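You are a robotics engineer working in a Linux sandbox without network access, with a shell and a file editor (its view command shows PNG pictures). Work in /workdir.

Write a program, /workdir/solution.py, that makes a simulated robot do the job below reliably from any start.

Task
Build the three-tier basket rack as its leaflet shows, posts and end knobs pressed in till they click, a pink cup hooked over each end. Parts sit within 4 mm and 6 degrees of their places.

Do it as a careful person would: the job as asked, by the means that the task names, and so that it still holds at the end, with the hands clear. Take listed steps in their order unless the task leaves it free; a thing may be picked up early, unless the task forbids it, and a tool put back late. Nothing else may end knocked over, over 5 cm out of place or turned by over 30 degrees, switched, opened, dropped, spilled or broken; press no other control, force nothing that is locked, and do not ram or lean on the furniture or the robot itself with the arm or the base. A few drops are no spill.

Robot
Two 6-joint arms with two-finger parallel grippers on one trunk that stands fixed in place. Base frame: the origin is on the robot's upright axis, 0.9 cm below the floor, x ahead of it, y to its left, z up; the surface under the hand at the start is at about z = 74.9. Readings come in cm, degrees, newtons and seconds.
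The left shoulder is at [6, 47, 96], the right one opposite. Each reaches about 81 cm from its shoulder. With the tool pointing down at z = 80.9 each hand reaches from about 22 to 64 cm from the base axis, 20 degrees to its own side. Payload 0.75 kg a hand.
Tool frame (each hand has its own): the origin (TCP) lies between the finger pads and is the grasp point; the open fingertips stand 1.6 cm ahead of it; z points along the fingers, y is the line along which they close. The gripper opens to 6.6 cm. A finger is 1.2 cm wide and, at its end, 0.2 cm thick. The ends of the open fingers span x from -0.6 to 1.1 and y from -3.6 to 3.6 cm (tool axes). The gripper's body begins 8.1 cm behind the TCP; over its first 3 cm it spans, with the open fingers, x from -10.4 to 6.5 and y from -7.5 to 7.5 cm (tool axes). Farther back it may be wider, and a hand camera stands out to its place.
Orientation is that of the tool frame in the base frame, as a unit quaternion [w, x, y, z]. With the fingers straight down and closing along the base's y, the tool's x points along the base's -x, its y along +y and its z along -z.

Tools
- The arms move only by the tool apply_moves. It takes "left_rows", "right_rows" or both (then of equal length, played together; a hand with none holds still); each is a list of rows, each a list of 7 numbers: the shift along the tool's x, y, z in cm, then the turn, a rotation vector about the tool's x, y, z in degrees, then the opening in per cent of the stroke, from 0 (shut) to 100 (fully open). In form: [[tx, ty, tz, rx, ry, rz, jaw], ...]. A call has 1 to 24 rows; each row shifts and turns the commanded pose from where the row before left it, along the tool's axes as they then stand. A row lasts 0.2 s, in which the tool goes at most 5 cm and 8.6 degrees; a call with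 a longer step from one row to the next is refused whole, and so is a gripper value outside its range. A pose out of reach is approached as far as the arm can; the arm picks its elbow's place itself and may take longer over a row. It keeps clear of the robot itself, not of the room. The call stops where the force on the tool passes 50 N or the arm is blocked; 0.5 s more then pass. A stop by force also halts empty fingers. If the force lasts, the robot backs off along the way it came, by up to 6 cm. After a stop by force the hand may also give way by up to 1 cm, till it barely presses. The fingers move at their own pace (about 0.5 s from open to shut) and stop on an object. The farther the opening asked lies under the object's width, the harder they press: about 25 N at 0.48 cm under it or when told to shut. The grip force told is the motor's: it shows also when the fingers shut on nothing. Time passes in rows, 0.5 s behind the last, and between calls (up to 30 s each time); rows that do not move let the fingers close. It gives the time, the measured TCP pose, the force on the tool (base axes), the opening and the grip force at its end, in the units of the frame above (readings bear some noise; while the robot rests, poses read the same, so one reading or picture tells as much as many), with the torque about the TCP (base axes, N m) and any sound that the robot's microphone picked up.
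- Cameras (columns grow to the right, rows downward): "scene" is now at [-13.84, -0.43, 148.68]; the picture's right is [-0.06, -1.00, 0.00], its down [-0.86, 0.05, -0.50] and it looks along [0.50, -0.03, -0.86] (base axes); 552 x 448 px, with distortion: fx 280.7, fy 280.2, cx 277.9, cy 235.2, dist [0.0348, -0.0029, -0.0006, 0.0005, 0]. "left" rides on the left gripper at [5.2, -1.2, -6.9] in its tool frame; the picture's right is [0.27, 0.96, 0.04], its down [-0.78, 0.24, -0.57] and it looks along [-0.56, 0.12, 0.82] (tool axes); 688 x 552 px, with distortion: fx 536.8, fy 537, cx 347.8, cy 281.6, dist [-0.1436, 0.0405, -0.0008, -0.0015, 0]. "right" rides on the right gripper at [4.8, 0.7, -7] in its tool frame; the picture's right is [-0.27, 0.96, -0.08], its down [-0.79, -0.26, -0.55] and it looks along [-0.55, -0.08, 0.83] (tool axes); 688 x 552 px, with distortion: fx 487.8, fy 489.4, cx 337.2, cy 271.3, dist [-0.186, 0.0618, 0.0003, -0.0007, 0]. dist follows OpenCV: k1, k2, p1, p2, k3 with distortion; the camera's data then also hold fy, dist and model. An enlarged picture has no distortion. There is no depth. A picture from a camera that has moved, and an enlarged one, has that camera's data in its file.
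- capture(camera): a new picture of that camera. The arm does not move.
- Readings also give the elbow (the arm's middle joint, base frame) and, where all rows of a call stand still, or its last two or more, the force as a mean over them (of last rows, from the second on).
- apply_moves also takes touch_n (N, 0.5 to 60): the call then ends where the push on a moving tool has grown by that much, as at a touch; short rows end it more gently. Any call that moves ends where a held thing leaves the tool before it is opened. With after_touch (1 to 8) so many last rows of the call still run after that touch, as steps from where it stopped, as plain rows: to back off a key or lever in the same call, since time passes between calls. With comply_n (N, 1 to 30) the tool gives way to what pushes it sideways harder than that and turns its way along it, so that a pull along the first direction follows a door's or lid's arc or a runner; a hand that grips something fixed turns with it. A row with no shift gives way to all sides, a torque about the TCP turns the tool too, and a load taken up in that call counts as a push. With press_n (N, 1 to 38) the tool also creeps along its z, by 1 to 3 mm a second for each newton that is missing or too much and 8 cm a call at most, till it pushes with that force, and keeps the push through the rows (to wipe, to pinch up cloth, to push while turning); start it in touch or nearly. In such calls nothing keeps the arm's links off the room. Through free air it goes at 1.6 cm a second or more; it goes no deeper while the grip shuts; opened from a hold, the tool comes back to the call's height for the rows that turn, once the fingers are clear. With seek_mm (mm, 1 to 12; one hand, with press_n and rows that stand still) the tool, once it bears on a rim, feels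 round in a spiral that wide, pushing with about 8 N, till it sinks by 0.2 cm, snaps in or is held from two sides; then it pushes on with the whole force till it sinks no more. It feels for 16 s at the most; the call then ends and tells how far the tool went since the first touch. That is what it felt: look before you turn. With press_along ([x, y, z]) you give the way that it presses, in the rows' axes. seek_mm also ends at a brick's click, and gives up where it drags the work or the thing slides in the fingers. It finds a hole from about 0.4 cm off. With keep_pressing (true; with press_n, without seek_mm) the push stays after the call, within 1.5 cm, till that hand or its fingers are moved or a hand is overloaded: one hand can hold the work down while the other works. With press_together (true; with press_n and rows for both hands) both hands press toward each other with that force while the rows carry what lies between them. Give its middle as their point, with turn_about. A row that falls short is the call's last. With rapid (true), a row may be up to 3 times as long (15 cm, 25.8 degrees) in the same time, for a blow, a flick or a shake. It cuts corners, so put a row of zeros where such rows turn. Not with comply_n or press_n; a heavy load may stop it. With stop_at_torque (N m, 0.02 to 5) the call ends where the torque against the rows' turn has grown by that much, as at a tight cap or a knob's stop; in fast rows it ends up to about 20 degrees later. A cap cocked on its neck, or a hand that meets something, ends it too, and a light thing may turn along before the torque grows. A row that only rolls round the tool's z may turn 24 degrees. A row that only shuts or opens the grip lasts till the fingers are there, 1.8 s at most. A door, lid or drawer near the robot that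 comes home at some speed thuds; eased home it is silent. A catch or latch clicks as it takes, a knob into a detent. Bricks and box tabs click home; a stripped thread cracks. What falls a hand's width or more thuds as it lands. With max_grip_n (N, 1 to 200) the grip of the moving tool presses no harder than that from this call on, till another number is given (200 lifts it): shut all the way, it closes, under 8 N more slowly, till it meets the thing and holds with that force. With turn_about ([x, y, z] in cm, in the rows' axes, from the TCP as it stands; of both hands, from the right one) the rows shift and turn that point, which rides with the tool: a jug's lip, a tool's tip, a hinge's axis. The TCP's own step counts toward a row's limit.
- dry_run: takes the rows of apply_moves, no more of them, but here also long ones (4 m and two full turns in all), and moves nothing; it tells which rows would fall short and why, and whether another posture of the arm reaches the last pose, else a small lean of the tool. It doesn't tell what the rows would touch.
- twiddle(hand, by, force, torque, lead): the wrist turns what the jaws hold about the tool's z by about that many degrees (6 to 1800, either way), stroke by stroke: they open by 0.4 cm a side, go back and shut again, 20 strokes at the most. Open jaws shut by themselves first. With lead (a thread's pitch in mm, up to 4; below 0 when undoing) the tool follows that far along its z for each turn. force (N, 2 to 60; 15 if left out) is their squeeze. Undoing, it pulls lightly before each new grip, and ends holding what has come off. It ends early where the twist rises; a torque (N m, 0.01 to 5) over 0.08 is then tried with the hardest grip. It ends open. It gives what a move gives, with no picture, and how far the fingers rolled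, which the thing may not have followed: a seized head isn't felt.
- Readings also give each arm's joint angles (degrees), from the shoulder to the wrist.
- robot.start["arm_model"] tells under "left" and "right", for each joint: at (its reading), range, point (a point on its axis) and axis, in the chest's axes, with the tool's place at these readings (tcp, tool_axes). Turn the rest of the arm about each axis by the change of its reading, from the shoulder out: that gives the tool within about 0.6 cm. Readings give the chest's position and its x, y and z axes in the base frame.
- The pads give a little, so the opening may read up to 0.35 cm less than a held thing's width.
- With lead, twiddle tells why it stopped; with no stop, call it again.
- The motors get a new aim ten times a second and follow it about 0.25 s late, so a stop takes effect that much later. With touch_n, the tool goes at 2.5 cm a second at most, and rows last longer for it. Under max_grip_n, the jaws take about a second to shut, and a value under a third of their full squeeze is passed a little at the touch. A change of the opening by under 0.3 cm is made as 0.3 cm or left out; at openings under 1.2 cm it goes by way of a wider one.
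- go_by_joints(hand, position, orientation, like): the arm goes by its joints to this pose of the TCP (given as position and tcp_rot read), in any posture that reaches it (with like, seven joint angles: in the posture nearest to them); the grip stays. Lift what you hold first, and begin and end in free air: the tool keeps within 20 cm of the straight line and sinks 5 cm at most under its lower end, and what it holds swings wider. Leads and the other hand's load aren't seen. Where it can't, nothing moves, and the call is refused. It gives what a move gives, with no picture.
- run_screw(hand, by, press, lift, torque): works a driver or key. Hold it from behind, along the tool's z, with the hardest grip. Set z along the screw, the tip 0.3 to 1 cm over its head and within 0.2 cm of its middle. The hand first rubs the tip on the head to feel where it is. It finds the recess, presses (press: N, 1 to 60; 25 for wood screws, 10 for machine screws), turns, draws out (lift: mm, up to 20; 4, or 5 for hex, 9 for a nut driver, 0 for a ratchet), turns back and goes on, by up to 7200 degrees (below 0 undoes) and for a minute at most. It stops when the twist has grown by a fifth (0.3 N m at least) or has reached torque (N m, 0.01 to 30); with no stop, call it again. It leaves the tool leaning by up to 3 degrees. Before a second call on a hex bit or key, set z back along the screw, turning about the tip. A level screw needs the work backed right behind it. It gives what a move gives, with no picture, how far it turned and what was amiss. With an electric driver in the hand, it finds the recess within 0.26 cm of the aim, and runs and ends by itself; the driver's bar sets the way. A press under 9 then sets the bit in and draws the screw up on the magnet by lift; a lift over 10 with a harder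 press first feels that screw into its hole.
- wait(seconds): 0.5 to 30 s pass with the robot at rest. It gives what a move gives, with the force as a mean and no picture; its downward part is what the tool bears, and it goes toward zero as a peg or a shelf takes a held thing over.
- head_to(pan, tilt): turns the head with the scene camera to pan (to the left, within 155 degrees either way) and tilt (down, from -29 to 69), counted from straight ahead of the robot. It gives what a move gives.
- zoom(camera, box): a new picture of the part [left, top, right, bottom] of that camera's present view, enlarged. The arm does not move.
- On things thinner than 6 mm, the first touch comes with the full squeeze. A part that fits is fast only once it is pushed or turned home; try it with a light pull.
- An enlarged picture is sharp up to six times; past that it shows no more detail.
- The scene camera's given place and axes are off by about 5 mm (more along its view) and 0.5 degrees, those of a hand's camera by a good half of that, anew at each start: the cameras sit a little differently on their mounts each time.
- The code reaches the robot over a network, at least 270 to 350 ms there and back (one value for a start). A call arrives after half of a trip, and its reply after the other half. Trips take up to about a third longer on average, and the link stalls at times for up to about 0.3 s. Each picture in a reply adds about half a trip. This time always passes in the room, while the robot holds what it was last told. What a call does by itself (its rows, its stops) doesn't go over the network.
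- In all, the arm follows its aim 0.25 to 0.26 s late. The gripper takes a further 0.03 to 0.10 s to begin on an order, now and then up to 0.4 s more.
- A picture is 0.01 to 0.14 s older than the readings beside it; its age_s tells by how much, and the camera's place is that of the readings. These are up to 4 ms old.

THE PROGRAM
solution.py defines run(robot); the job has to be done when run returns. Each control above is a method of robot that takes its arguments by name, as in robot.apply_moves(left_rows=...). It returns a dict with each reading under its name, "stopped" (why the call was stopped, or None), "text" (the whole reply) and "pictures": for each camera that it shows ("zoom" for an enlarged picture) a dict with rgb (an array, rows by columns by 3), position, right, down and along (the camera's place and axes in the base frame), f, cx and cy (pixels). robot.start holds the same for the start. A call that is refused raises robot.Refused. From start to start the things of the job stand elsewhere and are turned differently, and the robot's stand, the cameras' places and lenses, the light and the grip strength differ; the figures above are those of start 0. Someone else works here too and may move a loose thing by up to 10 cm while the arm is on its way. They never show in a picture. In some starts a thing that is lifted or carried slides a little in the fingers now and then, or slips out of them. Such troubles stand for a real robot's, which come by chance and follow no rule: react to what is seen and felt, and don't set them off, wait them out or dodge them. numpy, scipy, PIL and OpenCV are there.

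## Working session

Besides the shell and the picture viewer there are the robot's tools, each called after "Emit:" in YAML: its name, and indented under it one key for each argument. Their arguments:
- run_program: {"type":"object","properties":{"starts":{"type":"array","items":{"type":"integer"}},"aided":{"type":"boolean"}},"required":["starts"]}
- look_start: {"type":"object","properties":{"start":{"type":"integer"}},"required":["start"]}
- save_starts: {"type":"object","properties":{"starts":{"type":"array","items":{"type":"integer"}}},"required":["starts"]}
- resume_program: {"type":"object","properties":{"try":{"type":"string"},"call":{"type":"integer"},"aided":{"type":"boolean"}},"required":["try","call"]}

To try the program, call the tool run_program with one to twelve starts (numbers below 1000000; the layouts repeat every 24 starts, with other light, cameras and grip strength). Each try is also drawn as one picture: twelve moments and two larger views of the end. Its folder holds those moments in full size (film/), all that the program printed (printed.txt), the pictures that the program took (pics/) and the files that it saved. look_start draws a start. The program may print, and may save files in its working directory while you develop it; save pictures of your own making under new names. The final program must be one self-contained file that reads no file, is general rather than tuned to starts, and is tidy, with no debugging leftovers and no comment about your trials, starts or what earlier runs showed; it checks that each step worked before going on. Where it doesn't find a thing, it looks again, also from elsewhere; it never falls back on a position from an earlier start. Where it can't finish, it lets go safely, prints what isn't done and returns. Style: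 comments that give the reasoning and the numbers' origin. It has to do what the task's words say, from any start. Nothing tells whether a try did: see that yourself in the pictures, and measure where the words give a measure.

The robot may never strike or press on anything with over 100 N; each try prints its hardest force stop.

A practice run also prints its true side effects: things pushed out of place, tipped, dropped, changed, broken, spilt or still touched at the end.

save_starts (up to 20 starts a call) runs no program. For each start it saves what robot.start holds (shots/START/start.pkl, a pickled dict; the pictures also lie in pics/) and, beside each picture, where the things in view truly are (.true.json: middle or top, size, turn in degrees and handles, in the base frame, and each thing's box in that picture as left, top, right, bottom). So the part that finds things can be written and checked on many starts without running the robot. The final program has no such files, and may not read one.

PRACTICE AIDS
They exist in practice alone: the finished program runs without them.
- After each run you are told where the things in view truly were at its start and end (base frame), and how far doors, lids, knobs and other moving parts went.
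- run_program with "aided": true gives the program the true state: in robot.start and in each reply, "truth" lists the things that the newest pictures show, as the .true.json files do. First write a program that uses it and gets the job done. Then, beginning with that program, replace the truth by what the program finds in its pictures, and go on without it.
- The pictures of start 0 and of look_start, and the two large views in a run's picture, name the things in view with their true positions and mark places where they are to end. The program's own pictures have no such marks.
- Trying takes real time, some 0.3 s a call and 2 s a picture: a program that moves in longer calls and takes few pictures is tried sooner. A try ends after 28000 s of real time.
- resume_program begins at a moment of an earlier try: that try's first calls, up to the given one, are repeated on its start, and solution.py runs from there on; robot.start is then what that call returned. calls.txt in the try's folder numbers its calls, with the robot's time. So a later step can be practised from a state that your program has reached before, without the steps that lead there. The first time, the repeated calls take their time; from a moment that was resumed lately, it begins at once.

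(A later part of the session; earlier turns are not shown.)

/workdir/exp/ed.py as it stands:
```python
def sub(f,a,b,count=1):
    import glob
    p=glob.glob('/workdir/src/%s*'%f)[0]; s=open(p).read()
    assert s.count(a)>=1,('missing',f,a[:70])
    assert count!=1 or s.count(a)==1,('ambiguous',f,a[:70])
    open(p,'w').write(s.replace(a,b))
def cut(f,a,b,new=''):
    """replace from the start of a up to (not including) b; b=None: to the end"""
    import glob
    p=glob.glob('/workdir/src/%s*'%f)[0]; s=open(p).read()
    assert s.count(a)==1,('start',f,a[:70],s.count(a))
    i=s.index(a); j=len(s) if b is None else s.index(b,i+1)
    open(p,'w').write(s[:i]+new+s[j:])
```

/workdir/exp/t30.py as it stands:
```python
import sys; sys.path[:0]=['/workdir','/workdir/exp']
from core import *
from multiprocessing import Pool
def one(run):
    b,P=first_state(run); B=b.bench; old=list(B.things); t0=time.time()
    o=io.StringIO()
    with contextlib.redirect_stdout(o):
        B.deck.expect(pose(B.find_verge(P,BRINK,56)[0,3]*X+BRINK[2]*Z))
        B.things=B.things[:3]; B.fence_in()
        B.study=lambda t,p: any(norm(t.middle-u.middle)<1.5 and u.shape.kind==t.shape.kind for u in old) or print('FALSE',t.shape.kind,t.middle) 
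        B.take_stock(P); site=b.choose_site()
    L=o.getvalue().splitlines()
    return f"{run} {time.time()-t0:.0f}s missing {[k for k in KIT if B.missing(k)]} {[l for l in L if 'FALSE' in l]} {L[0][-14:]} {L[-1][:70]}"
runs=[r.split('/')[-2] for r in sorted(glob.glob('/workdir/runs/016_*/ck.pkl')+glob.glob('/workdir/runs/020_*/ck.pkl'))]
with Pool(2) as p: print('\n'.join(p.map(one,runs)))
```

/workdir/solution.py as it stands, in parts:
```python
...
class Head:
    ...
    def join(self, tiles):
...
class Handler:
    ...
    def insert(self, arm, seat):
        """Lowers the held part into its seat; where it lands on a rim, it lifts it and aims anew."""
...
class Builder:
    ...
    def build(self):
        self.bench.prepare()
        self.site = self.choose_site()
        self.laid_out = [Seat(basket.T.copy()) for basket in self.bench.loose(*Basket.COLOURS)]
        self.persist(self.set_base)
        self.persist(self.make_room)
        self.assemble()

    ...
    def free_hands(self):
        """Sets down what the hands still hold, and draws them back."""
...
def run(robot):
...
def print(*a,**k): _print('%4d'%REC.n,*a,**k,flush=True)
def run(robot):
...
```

```bash
cd /workdir && cat exp/t31.py; cat src/70_building.py
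```

```text
"""replay the studies of runs: t31.py RUN..."""
import sys; sys.path[:0]=['/workdir','/workdir/exp']
from core import *
import re
for run in sys.argv[1:]:
    run,_,only=run.partition(':')
    names=[l.split()[0:4] for l in open(rundir(run)+'/calls.txt')]
    f=open(rundir(run)+'/rec.pkl','rb'); caps=[]; zooms=[]; n=0
    st=[]; kind=None
    for l in open(rundir(run)+'/log.txt'):
        m=re.search(r'(TAKE|\?) (\w+( post)?)',l)
        if m: kind=m.group(2)
        m=re.match(r'\s*(\d+) studied \[(.*?)\] (\S+) (\S+) (\S+)',l)
        if m and (not only or m.group(1) in only.split(',')): st.append((int(m.group(1)),kind,np.array(m.group(2).split(),float),float(m.group(3)),float(m.group(4)),m.group(5)))
    if not st: continue
    for n in range(st[-1][0]+1):
        name,kw,x=pickle.load(f)
        if name=='capture' and kw['camera']!='scene': caps.append(n)
    for n,kind,mid,tilt,hd,was in st:
        ns=[c for c in caps if c<=n][-2:]; pics=[]
        try:
            for k,b,p in walk(run,ns):
                B=b.bench; B.things=[t for t in B.things if norm(t.middle-mid)>1.5]
                B.screens(p[-1]); pics.append(p[-1].detached())
        except IndexError: continue
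        sh=shape_of(kind,B.scale); R=turn(Z*hd)@turn(Y*tilt)
        out=[]
        for sg in (None,.1):
            row=[]
            for Rk in (R,R@turn(180*X)):
                best=(0,None)
                for dz in (0,-.8,.8):
                    t=Thing(sh,pose(mid+dz*Z-Rk@sh.middle,Rk)); loosen(t,.7)
                    for p in pics: p.expect(p.prior,sg and [sg]*3+[.01]*3)
                    s=[Sight(p,t,B.screens(p)) for p in pics]; locate(s,1.5,tries=2)
                    best=max(best,(support(s),round(angle(t.T[:3,2],Z)),round(put(t.T,sh.points)[:,2].min()-B.ground(*t.middle[:2]),2)))
                row.append('%.2f %d %.2f'%best)
            out.append(' / '.join(row))
        print(run[-2:],n,kind,was,' | '.join(out),[round(90-angle(p.T[:3,3]-mid,Z)) for p in pics])
# ----------------------------------------------------------------------------
# Building the rack, step by step as the leaflet shows it.
# ----------------------------------------------------------------------------

# After the purple basket: what is fitted, and to which basket.
LEAFLET = [("divider", "purple"), ("long post", "purple"), ("green", "purple"), ("divider", "green"),
           ("short post", "green"), ("blue", "green"), ("knob", "blue"), ("cup", "blue")]
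TRIES = 8
LIMITS = (0.26, 5)  # the task's 4 mm and 6 degrees, less what the cameras may be off by


def seats_for(kind, basket):
    s = basket.shape.scale
    if kind == "divider":
        # It stands on the floor, between two ribs on each long wall.
        depth = Basket.DEPTH * s
        return [Seat(pose([x * s, 0, 1.9 * s - depth]) @ spun(90), basket, depth) for x in Basket.SLOTS]
    if kind == "cup":
        # Outside a short wall, which lies in the middle of the hook's gap.
        return [Seat(spun(end) @ pose([-12.65 * s, 0, -0.07 * s]), basket, 1.5 * s, -0.6 * X) for end in (0, 180)]
    if kind in Basket.COLOURS:
        posts = Pegged.LENGTHS["long post" if kind == "green" else "short post"]
        return [Seat(pose([0, 0, (posts + 4) * s]), basket, 1.4 * s)]
    return [Seat(pose(socket), basket, 1.4 * s) for socket in basket.shape.sockets]


class Builder:
    def __init__(self, robot):
        self.link = Link(robot)
        self.bench = Bench(self.link)
        self.handler = Handler(self.bench)
        self.site, self.laid_out = None, []
        self.baskets = {}

    def build(self):
        self.bench.prepare()
        self.site = self.choose_site()
        self.laid_out = [Seat(basket.T.copy()) for basket in self.bench.loose(*Basket.COLOURS)]
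        self.persist(self.set_base)
        self.persist(self.make_room)
        self.assemble()

    def assemble(self):
        for _ in range(3):
            for kind, to in LEAFLET:
                while self.free_seats(kind, to):
                    self.persist(self.fit, kind, to)
                    self.persist(self.press_home, kind)
            self.persist(self.inspect)
            if not self.undone():
                return
        raise Setback("parts keep coming off the rack")

    def free_seats(self, kind, to):
        fitted = [t.world for t in self.bench.things if t.fitted and t.shape.kind == kind]
        return [seat for seat in seats_for(kind, self.baskets[to])
                if all(norm((seat.world - T)[:3, 3]) > 2 for T in fitted)]

    def undone(self):
        """How many parts of each kind are not yet in their places, or not clicked in."""
        done = [t.shape.kind for t in self.bench.things if t.fitted and (t.clicked or not isinstance(t.shape, Pegged))]
        return collections.Counter(KIT) - collections.Counter(done)

    def persist(self, step, *arguments):
        for attempt in range(TRIES):
            try:
                if attempt:
                    self.recover()
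                return step(*arguments)
            except Setback as setback:
                print(f"Setback: {setback}")
                self.bench.misgivings += [arm.tool.T for arm in self.bench.arms if not arm.at_home]
                if attempt == TRIES - 1:
                    raise

    def recover(self):
        self.free_hands()
        if self.baskets:
            self.handler.find_rack(list(self.baskets.values())[-1])
        self.bench.look_around()

    def free_hands(self):
        """Sets down what the hands still hold, and draws them back."""
        bench, handler = self.bench, self.handler
        for arm in bench.arms:
            if arm.held and not handler.grips_on(arm, arm.held.shape):
                bench.lose(arm.held)
                arm.held = None
            if not arm.at_home:
                arm.resync()
                if not arm.held:
                    arm.play([], max(arm.opening, arm.width + 0.8), rest=3)
                arm.steer(handler.over(arm, arm.tool.T, 6))
            if arm.held:
                self.put_down(arm)
        bench.park()

    def put_down(self, arm):
        """Sets the held part on a rest, else back where it was, else on the table just as it is held."""
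        handler, part = self.handler, arm.held
        for seat in self.rests(part) + [part.origin] + self.on_strip(part, [(0.0, part.world[:3, :3])]):
            with contextlib.suppress(Setback):
                handler.bring(arm, seat)
                break
        else:
            raise Setback(f"there is no place to set the {part.shape.kind} down")
        try:
            handler.insert(arm, seat)
        except Setback:
            handler.lower(arm, seat)
        handler.let_go(arm)
        part.sunk = seat.entry > 0

    # --- the place for the rack

    def choose_site(self):
        """The rack is built on the bare strip before the mat: only there do both arms reach all of it."""
        bench, shape = self.bench, Basket("purple", self.bench.scale)

        def site_at(y):
            T = pose([0, y, bench.table + shape.height]) @ spun(90 + heading(bench.mat_edge[:3, 0]) / 2)
            outline = put(T, shape.points)
            nearest = max(bench.brink[0], bench.table_edge[0, 3] - 1) - outline[:, 0].min()
            farthest = -put(inv(bench.mat_edge), outline)[:, 0].max()
            # From 3.5 cm on the platform hides little; further room goes to the mat's side, where the hands work.
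            room = min(3.5, (farthest - nearest) / 2)
            # The arms work best about y = 2; the site goes toward the strip's wider end only where that is too narrow.
            return 1 / max(room, 0.01) + ((y - 2) / 10) ** 2, pose((nearest + room) * X) @ T

        site = min(map(site_at, range(-9, 7)), key=lambda pair: pair[0])[1]
        print('site', site[:3, 3], 'brink', bench.brink, 'gap', put(site, shape.points)[:, 0].min() - bench.brink[0])  # DEV
        return Seat(site)

    def vacant(self, part, seat):
        cloud = put(raised(seat.T, 2.5), part.shape.cloud)
        middle = put(seat.T, part.shape.middle)
        return self.bench.room(np.pad(cloud, ((0, 0), (0, 1))), [part]) > 1.4 and not any(
            norm(thing.middle - middle) < 5 for thing in self.bench.things if thing is not part)

    def on_strip(self, part, turns):
        """Vacant places beside the site for the part in each of the turns (cost, rotation), the best first."""
        bench, seats = self.bench, []
        rows = (0,) if isinstance(part.shape, Basket) else (-4, 1.5)
        for side, y, x in itertools.product((-1, 1), (26, 31.5, 37), rows):
            at = pose([*put(self.site.T, [side * y + 2 - self.site.T[1, 3], x, 0])[:2], bench.table])
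            crowded = sum(t.T[0, 3] < 36 and t.T[1, 3] * side > 20 for t in bench.loose(part.shape.kind)) >= 2
            seats += [Seat(at @ resting(part.shape, R), cost=cost + 0.6 * crowded + abs(y - 33) / 25)
                      for cost, R in turns]
        seats = [seat for seat in seats if put(inv(bench.mat_edge) @ seat.T, part.shape.points)[:, 0].max() < -0.5]
        return sorted((seat for seat in seats if self.vacant(part, seat)), key=lambda seat: seat.cost)

    def rests(self, part):
        """Places where a part can be set down for a while, and be taken again."""
        shape = part.shape
        if isinstance(shape, Cup):
            top, floor = self.baskets["blue"], -Basket.DEPTH * shape.scale
            return [Seat(raised(resting(shape, turn(Z * yaw)), floor), top) for yaw in range(0, 360, 90)]
        if isinstance(shape, Basket):
            return [seat for seat in self.laid_out if self.vacant(part, seat)] + self.on_strip(
                part, [(0.0, self.site.T[:3, :3])])
        if isinstance(shape, Pegged):
            lying = [(2.0, turn(Z * yaw) @ turn(96 * X)) for yaw in range(0, 360, 45)]
            return self.on_strip(part, [(0.0, np.eye(3))] + lying)
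        return []

    def make_room(self):
        """Sets aside the posts and knobs that lie on the site, or that the growing rack would shut off."""
        bench = self.bench
        for kind in ("knob", "short post", "long post"):
            baskets = {"purple": Thing(Basket("purple", bench.scale), self.site.T)}
            future = list(baskets.values())
            for earlier, to in itertools.takewhile(lambda step: step[0] != kind, LEAFLET):
                shape = shape_of(earlier, bench.scale)
                future += [Thing(shape, seat.world) for seat in seats_for(earlier, baskets[to])]
                baskets[earlier] = future[-1]
            outline = np.vstack([put(thing.T, thing.shape.points) for thing in future])
            local = put(inv(self.site.T), outline)
            rack = Convex(put(self.site.T, corners(*zip(local.min(0) - 0.7, local.max(0) + 0.7))))
            seats = seats_for(kind, baskets[dict(LEAFLET)[kind]])
            for part in sorted(bench.loose(kind), key=lambda t: t.middle[0]):
                distance = rack.distance(part.middle)
                # What lies close to the purple basket is easier to take once that has gone to the site.
                wedged = any(piece.distance(part.middle) < 4 for t in bench.loose("purple") for piece in t.pieces)
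                if distance > (3 if wedged and not part.sunk else 16):
                    continue
                if distance > 3:
                    plan = self.handler.plan(part, seats)
                    bench.fences.append(rack)
                    shut_off = plan.arm is None or (
                        not any(self.handler.takings(part, lambda: 0.9)) if part.T[2, 2] > 0.9
                        else bench.clearance(plan.arm, raised(plan.pick, 3), plan.opening) < 0.5)
                    bench.fences.pop()
                    if not shut_off:
                        continue
                self.set_aside(part)

    def set_aside(self, part):
        if isinstance(part.shape, Divider):
            return self.hold_out(part)
        plan = self.handler.plan(part, self.rests(part))
        if plan.arm and not self.carry(part, plan, (1.0, 8)) and part not in self.bench.things:
            raise Setback(f"the {part.shape.kind} is not seen where it was set down")
        return plan.arm is not None

    def hold_out(self, part):
        """Takes a fallen divider by its edges, and holds it out for the other hand to take by its faces."""
        bench, handler = self.bench, self.handler
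        if part.sunk or any(arm.held for arm in bench.arms):
            return False
        part.shape = FlatDivider(bench.scale)
        normal = part.T[:3, 1] * np.sign(part.T[2, 1])
        if angle(normal, Z) < 7:
            part.expect(pose(part.middle, swing(normal, Z) @ part.T[:3, :3]))
        plans = [plan for plan, _ in handler.takings(part, lambda: NO_PLAN.cost)]
        if not plans:
            return False
        plan = min(plans, key=lambda plan: plan.cost)
        arm = plan.arm
        handler.grasp(part, plan)
        handler.lift(arm)
        pictures = handler.look(arm, part)
        handler.follow_held(pictures, part)
        handler.tell_way_up(pictures, part)
        # Both hands lean toward each other by 45 degrees, midway between the arms and above all things.
        poses = [pose([x, 0, bench.table + 26], turn(yaw * Z) @ turn(-45 * arm.sign * X) @ turn(roll * Z) @ DOWN)
                 for x in (40, 46) for yaw in (0, -15, 15) for roll in (0, 180)]
        T = bench.best_pose(arm, [T for T in poses if (T @ part.T)[2, 2] > 0], STROKE)[1]
        if T is None:
            raise Setback("there is no room to hand the divider over")
        bench.travel(arm, T)
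        handler.take_aim(arm, part.origin)
        bench.lose(part)
        bench.admit(Thing(Divider(bench.scale), part.world))
        return True

    def carry(self, part, plan, limits):
        """Tells whether the part has come to lie within limits (cm, degrees) of the plan's seat."""
        handler, arm = self.handler, plan.arm
        self.bench.misgivings.append(plan.pick)
        handler.grasp(part, plan)
        if not hooked(part, plan.seat):
            handler.lift(arm)
            handler.bring(arm, plan.seat)
            handler.insert(arm, plan.seat)
        if hooked(part, plan.seat):
            handler.centre(arm, plan.seat)
        handler.let_go(arm)
        self.bench.misgivings.pop()
        return handler.sits(handler.look(arm, part, plan.seat.parent), part, plan.seat, limits)

    # --- the steps

    def on_rack(self, part):
        base = self.baskets.get("purple")
        return base is not None and not part.sunk and (abs(put(inv(base.T), part.middle)[:2]) < (11, 8)).all()

    def urgency(self, part):
        """First what lies or leans, then what may topple."""
        def slotted_with(other):
            """The stand's slots are 3.6 apart and hold dividers in line."""
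            x, y, _, _, _, yaw = gap(part.T, nearest_like(part.shape, other.T, part.T))
            return abs(x) < 0.3 and abs(wrap(y, 3.6 * part.shape.scale)) < 0.3 and abs(yaw) < 1.2

        free = isinstance(part.shape, Divider) and sum(map(slotted_with, self.bench.loose("divider"))) < 2
        return part.T[2, 2] < 0.9, free

    def choose(self, kind, seats):
        """A part of the kind and a plan for it; one that cannot get there in one go is set aside first."""
        for _ in range(4):
            parts = self.bench.loose(kind)
            if not parts:
                raise Setback(f"no {kind} is to be seen")
            # What lies amiss on the rack would be in the way of the other parts.
            parts = list(filter(self.on_rack, parts)) or parts
            for part, seat in itertools.product(parts, seats):
                if hooked(part, seat):
                    parts, seats = [part], [seat]
            # The seats are shared out among all the parts, so that the last one is not left with too hard a one.
            plans = [self.handler.plans(part, seats) for part in parts]
            pairs = zip(*linear_sum_assignment([[plan.cost ** 2 for plan in row] for row in plans]))
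            options = [(parts[i], plans[i][j]) for i, j in pairs if plans[i][j].arm]
            if len(parts) > len(seats):
                options = [(part, plan) for part, row in zip(parts, plans) for plan in row if plan.arm]
            if options:
                return max(options, key=lambda option: (self.urgency(option[0]), -option[1].cost))
            if not any(map(self.set_aside, parts)):
                break
        # Something small that no grip takes may be no part at all, so the next search passes it over.
        for part in parts:
            self.bench.lose(part)
            self.bench.suspects += [part.middle] * (kind not in Basket.COLOURS)
        raise Setback(f"no grip brings the {kind} to its place")

    def set_base(self):
        self.make_room()
        basket, plan = self.choose("purple", [self.site])
        if not self.carry(basket, plan, (1.5, 5)) or angle(basket.T[:3, 2], Z) > 1.5:
            # It may stand on something, which the next search has to see.
            if basket in self.bench.things:
                self.set_aside(basket)
            raise Setback("the purple basket does not stand flat on its site")
        basket.expect(pose(basket.T[:3, 3]) @ spun(heading(basket.T[:3, 0])), [1, 1, 1, 0.03, 0.03, 2])
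        self.bench.park()
        sights = self.bench.sights([self.bench.head.zoom([basket])], [basket])
        locate(sights, 1.0)
        if support(sights) < 0.6:
            raise Setback("the purple basket is not seen on its site")
        self.bench.calibrate(sights, 3)
        self.bench.table = basket.T[2, 3] - basket.shape.height
        basket.fitted = True
        self.baskets["purple"] = basket

    def fit(self, kind, to):
        part, plan = self.choose(kind, self.free_seats(kind, to))
        part.clicked = False
        if not self.carry(part, plan, LIMITS):
            raise Setback(f"the {kind} does not sit in its place")
        self.attach(part, plan.seat)

    def attach(self, part, seat):
        part.expect(nearest_like(part.shape, seat.T, inv(seat.parent.world) @ part.T))
        part.parent, part.fitted = seat.parent, True
        if isinstance(part.shape, Basket):
            self.baskets[part.shape.kind] = part

    def press_home(self, kind):
        """Presses the posts or knobs of a kind till as many have clicked as are fitted."""
        pegged = [t for t in self.bench.things if t.fitted and isinstance(t.shape, Pegged)]
        newest = [t for t in pegged if t.shape.kind == kind]
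        for part in [t for t in newest if not t.clicked] or newest:
            part.clicked = self.link.clicks >= len(pegged) or self.handler.press(part) or part.clicked
            if not part.clicked:
                self.handler.find_rack(part.parent)
                raise Setback(f"the {kind} did not click")

    def inspect(self):
        """Looks the rack over with the hands clear. The top tier lies right only if all under it does."""
        bench, top = self.bench, self.baskets["blue"]
        self.handler.find_rack(top)
        parts = [t for t in bench.things if t.parent is top]
        picture = bench.head.zoom(parts)
        for part in parts:
            seat = min(seats_for(part.shape.kind, top), key=lambda seat: norm((seat.T - part.T)[:3, 3]))
            part.expect(part.world)
            part.parent, part.fitted = None, False
            if self.handler.sits([picture], part, seat, LIMITS):
                self.attach(part, seat)
        bench.park()


def run(robot):
    builder = Builder(robot)
    try:
        builder.build()
        print("The rack is built.")
    except Setback as setback:
        with contextlib.suppress(Setback):
            builder.free_hands()
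        undone = ", ".join(f"{kind} ({count})" for kind, count in builder.undone().items())
        print(f"Given up, since {setback}. Not fitted: {undone or 'nothing'}.")
```

```bash
cd /workdir && sed -n 1,60p src/10_geometry.py; grep -n "class Setback" -A4 src/*.py; grep -n "except\|suppress" src/*.py; cat exp/lint.py; sed -n 1,75p src/40_arm.py
```

```text
import collections
import contextlib
import copy
import functools
import itertools

import cv2
import numpy as np
from scipy import ndimage
from scipy.optimize import linear_sum_assignment
from scipy.spatial import ConvexHull
from scipy.spatial.transform import Rotation

# ----------------------------------------------------------------------------
# Geometry. Lengths are in cm, angles in degrees, poses are 4 x 4 matrices.
# ----------------------------------------------------------------------------

X, Y, Z = np.eye(3)
norm = np.linalg.norm


def unit(v):
    v = np.asarray(v, float)
    return v / np.maximum(norm(v, axis=-1, keepdims=True), 1e-12)


def turn(vector):
    """The rotation matrix of a rotation vector."""
    return cv2.Rodrigues(np.radians(np.asarray(vector, float)))[0]


def turn_of(R):
    return Rotation.from_matrix(R[:3, :3]).as_rotvec(degrees=True)


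def angle(a, b):
    return float(np.degrees(np.arctan2(norm(np.cross(a, b)), np.dot(a, b))))


def swing(a, b):
    """The shortest rotation that takes direction a to direction b."""
    return turn(unit(np.cross(a, b)) * angle(a, b))


def heading(v):
    return float(np.degrees(np.arctan2(v[1], v[0])))


def toward(degrees):
    return np.array([np.cos(np.radians(degrees)), np.sin(np.radians(degrees)), 0.0])


def wrap(degrees, period=360.0):
    return (degrees + period / 2) % period - period / 2


def pose(p=(0, 0, 0), R=None):
    T = np.eye(4)
    T[:3, 3] = p
    if R is not None:
src/40_arm.py:31:class Setback(Exception):
src/40_arm.py-32-    """A step did not work; it may when it is begun anew."""
src/40_arm.py-33-
src/40_arm.py-34-
src/40_arm.py-35-class Link:
src/40_arm.py:45:        except self.robot.Refused as refusal:
src/40_arm.py:222:            with contextlib.suppress(Setback):
src/50_bench.py:79:            except Setback as setback:
src/50_bench.py:256:                with contextlib.suppress(Setback):
src/60_handling.py:278:            with contextlib.suppress(Setback):
src/70_building.py:70:            except Setback as setback:
src/70_building.py:102:            with contextlib.suppress(Setback):
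src/70_building.py:109:        except Setback:
src/70_building.py:356:    except Setback as setback:
src/70_building.py:357:        with contextlib.suppress(Setback):
"""crude lint: undefined globals, unused top-level names/methods/attributes, unknown attributes, long lines"""
import ast,sys,builtins,symtable,re,glob
src=''.join(open(f).read() for f in sorted(glob.glob('/workdir/src/*.py')))
if len(sys.argv)>1: src=open(sys.argv[1]).read()
top=symtable.symtable(src,'s','exec'); defined={s.get_name() for s in top.get_symbols() if s.is_assigned() or s.is_imported() or s.is_namespace()}
def walk(t):
    for s in t.get_symbols():
        n=s.get_name()
        if s.is_global() and n not in defined and not hasattr(builtins,n): print('undefined',n,'in',t.get_name())
    for c in t.get_children(): walk(c)
walk(top)
tree=ast.parse(src)
for f in ast.walk(tree):
    if isinstance(f,ast.FunctionDef):
        st={n.id for n in ast.walk(f) if isinstance(n,ast.Name) and isinstance(n.ctx,ast.Store)}|{a.arg for a in f.args.args}
        ld={n.id for n in ast.walk(f) if isinstance(n,ast.Name) and isinstance(n.ctx,ast.Load)}
        for n in st-ld-{'_','self'}: print('unused local',n,'in',f.name)
loads={n.attr for n in ast.walk(tree) if isinstance(n,ast.Attribute) and isinstance(n.ctx,ast.Load)}|{n.id for n in ast.walk(tree) if isinstance(n,ast.Name) and isinstance(n.ctx,ast.Load)}
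stores={n.attr for n in ast.walk(tree) if isinstance(n,ast.Attribute) and isinstance(n.ctx,ast.Store)}|{n.name for n in ast.walk(tree) if isinstance(n,(ast.FunctionDef,ast.ClassDef))}|defined
cls={t.id for c in ast.walk(tree) if isinstance(c,ast.ClassDef) for a in c.body if isinstance(a,ast.Assign) for x in a.targets for t in ast.walk(x) if isinstance(t,ast.Name)}
for n in sorted((stores|cls)-loads-{'run','__init__'}): print('never used',n)
for n in ast.walk(tree):
    if isinstance(n,ast.Attribute) and n.attr not in stores|cls:
        b=n.value.id if isinstance(n.value,ast.Name) else n.value.attr if isinstance(n.value,ast.Attribute) else ''
        if b in('self','bench','handler','arm','part','thing','shape','seat','head','picture','sight','builder','link','tool','held'): print('unknown attr',b,n.attr,n.lineno)
for i,l in enumerate(src.split('\n')):
    if len(l)>120 and not l.endswith('# DEV'): print('long',i+1,l[:60])
# ----------------------------------------------------------------------------
# The robot: its link and its arms.
# ----------------------------------------------------------------------------

STROKE = 6.6
# Lengths and limits (less a margin) of the arm that robot.start["arm_model"] describes.
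# Its upper arm is cranked, so the elbow is straight at a reading of CRANK.
UPPER_ARM, FOREARM, HAND, CRANK = 30.59, 30.0, 20.0, 11.31
JOINT_LOW = np.array([-120, -70, 0, -100, 14, -168])
JOINT_HIGH = np.array([120, 66, 160, 100, 120, 168])
# Farther from the shoulder the wrist has so little lever on the elbow that the
# elbow's friction alone reads as a force near the robot's stop at 50 N.
WRIST_REACH = 58.3
DOWN = np.diag([-1.0, 1.0, -1.0])
# What may be off in an arm, and by how much (degrees or cm): each joint's zero, the
# shoulder's place, the two long links, the lean of the base, and the tool's own pose.
FLAW_SPREAD = np.array([1, 0.6, 0.6, 2.5, 1.5, 2] + [0.4] * 3 + [0.1] * 2 + [0.3] * 2 + [0.2] * 3 + [0.5] * 3)
# What those flaws leave unexplained of the tool's pose.
PLAY = np.array([0.04, 0.04, 0.04, 0.12, 0.12, 0.12])
# How far each joint trails its aim by friction (degrees, at 50 cm of reach) and how stiff
# it is (N m per radian), as its readings show when it goes to and fro and when it presses.
FRICTION = np.array([0.12, 1.05, 0.4, 0.15, 0.2, 0.2])
STIFFNESS = np.array([43, 230, 200, 12, 32, 12])


def way_out(T):
    """Upward, but square to the way the fingers close, so that they pass what lies between them."""
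    return unit(Z - T[2, 1] * T[:3, 1])


class Setback(Exception):
    """A step did not work; it may when it is begun anew."""


class Link:
    """The robot, with its latest readings and, by ear, the number of push fits that are home."""

    def __init__(self, robot):
        self.robot, self.state = robot, robot.start
        self.clicks = 0

    def call(self, name, **arguments):
        try:
            reply = getattr(self.robot, name)(**arguments)
        except self.robot.Refused as refusal:
            raise Setback(f"{name} was refused: {refusal}") from None
        if "left_position" in reply:
            self.state = reply
        heard = str(reply.get("heard"))
        self.clicks += heard.count("snap") + heard.count("click") - heard.count("pop")
        return reply


class Arm:
    """One arm. Poses are true ones in the world unless they are called readings or aims."""

    def __init__(self, link, side):
        self.link, self.side = link, side
        start = link.robot.start
        self.sign = 1 if side == "left" else -1
        self.shoulder = np.array(start["arm_model"][side]["point"][1]) + start["chest position"]
        self.aim, self.opening = self.reading(), STROKE
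        self.slack, self.astray = np.zeros(6), True
        self.grey = None
        self.flaws = Flaws(FLAW_SPREAD)
        self.tool = Thing(Fingers(self.width), self.aim)
        self.camera = Picture(start["pictures"][side])
        self.camera.parent = self.tool
        # The task gives the hand cameras' error as some 3 mm and 0.3 degrees.
        self.camera.expect(inv(self.aim) @ self.camera.T, [0.2, 0.2, 0.3, 0.25, 0.25, 0.3])
        lens = put(self.camera.T, -1.2 * Z)
        self.body = Thing(Shape("hand", 1.0, [
            corners((-3.4, 3.4), (-7.5, 7.5), (-11.1, -8.1)), corners((-11.2, -3), (-2.4, 2.4), (-14.5, -9.5)),
            corners((-3.3, 3.3), (-3.3, 3.3), (-23, -11)), put(self.camera.T, corners((-1, 1), (-1, 1), (-2.2, -0.2)))
        ], []), pose(), parent=self.tool)
```

```bash
cd /workdir && cat > /tmp/p.py <<'EOF'
import sys; sys.path.insert(0,'/workdir/exp')
from ed import *
sub('10','import collections\nimport contextlib\n','''"""Builds the three-tier basket rack in the order of its leaflet.

Each part has a model whose edges are fitted to the pictures, which gives its pose to about
a millimetre. The arms' readings are several degrees off, so the arms and cameras are first
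calibrated on the baskets. Then each part is looked at, gripped, looked at in the fingers,
steered to its seat by sight, let go and looked at again; posts and knobs are pressed till
they are heard to click. A step that fails is begun anew, after a fresh look at the bench.
"""

import collections
import contextlib
''')
sub('40','''class Link:
''','''# A picture that shows nothing of use can also make a fit fail numerically; that is met like a setback.
FAILURES = (Setback, ArithmeticError, LookupError, ValueError, RuntimeError, cv2.error)


class Link:
''')
sub('50','            except Setback as setback:\n','            except FAILURES as setback:\n')
sub('70','            except Setback as setback:\n                print','            except FAILURES as setback:\n                print')
cut('70','def run(robot):',None,'''def run(robot):
    builder = Builder(robot)
    try:
        builder.build()
        print("The rack is built.")
    except Exception as reason:
        # Whatever has ended the work, the hands set down what they hold and draw back.
        try:
            builder.free_hands()
        except Exception as trouble:
            print(f"The hands stay where they are, since {trouble}.")
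        undone = ", ".join(f"{kind} ({count})" for kind, count in builder.undone().items())
        print(f"Given up, since {reason}. Not fitted: {undone or 'nothing'}.")
''')
EOF
python3 /tmp/p.py
cat > fin <<'EOF'
#!/bin/bash
# final build
cat /workdir/src/*.py | grep -v '# DEV$' > /workdir/solution.py && cd /workdir && python3 -c "import solution" && python3 exp/lint.py solution.py
EOF
chmod +x fin; ./fin; wc solution.py; grep -n "print(" solution.py; grep -c DEV solution.py; python3 exp/t30.py
```

```text
  2701  16150 131575 solution.py
1444:                print(f"Setback: {setback}")
2410:                print(f"Setback: {setback}")
2693:        print("The rack is built.")
2699:            print(f"The hands stay where they are, since {trouble}.")
2701:        print(f"Given up, since {reason}. Not fitted: {undone or 'nothing'}.")
0
020_start14 14s missing [] [] 6 [(1.0, 150)] site [27.   -5.   78.93] brink [17.28  0.   83.5 ] gap 0.6753973790742
020_start15 13s missing [] [] 9 [(1.0, 150)] site [28.83  2.   79.45] brink [17.79  0.   83.5 ] gap 3.3813100610555
020_start16 25s missing [] [] 5 [(1.0, 150)] site [28.92  2.   77.81] brink [17.44  0.   83.5 ] gap 2.7566120289598
020_start17 14s missing [] [] 2 [(1.0, 150)] site [27.39  1.   78.16] brink [17.92  0.   83.5 ] gap 1.3978703861294
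020_start21 8s missing [] [] 3 [(1.0, 150)] site [27.52  0.   78.57] brink [17.92  0.   83.5 ] gap 1.0696021355772
020_start22 13s missing [] [] 7 [(1.0, 150)] site [28.84  2.   79.15] brink [17.8  0.  83.5] gap 2.1929158922805527
020_start23 13s missing [] [] 2 [(1.0, 150)] site [29.41  2.   78.28] brink [18.06  0.   83.5 ] gap 3.5
020_start26 11s missing [] [] 9 [(1.0, 150)] site [30.25  2.   78.24] brink [17.45  0.   83.5 ] gap 3.8582138944338
020_start28 13s missing [] [] 3 [(1.0, 150)] site [29.1   2.   78.84] brink [16.87  0.   83.5 ] gap 3.5
020_start31 15s missing ['knob'] ['FALSE knob [32.65  5.3  75.28]'] 5 [(1.0, 150)] site [26.76  1.   78.67] brink [17.41  0.   83.5 ] gap 1.2543797931964
020_start35 12s missing [] [] 4 [(1.0, 150)] site [27.83  2.   79.04] brink [18.49  0.   83.5 ] gap 1.3587195567687
020_start44 10s missing [] [] 5 [(1.0, 150)] site [27.68  2.   78.98] brink [17.64  0.   83.5 ] gap 2.0842520195847
```

```bash
cd /workdir && rm -rf bak/src_030 && cp -r src bak/src_030 && cp solution.py bak/solution_030.py && rm -rf runs/020_* runs/021_* runs/022_* runs/024_* && df -h /workdir | tail -1
```

```text
/dev/vda        252G   15G   67G  18% /
```

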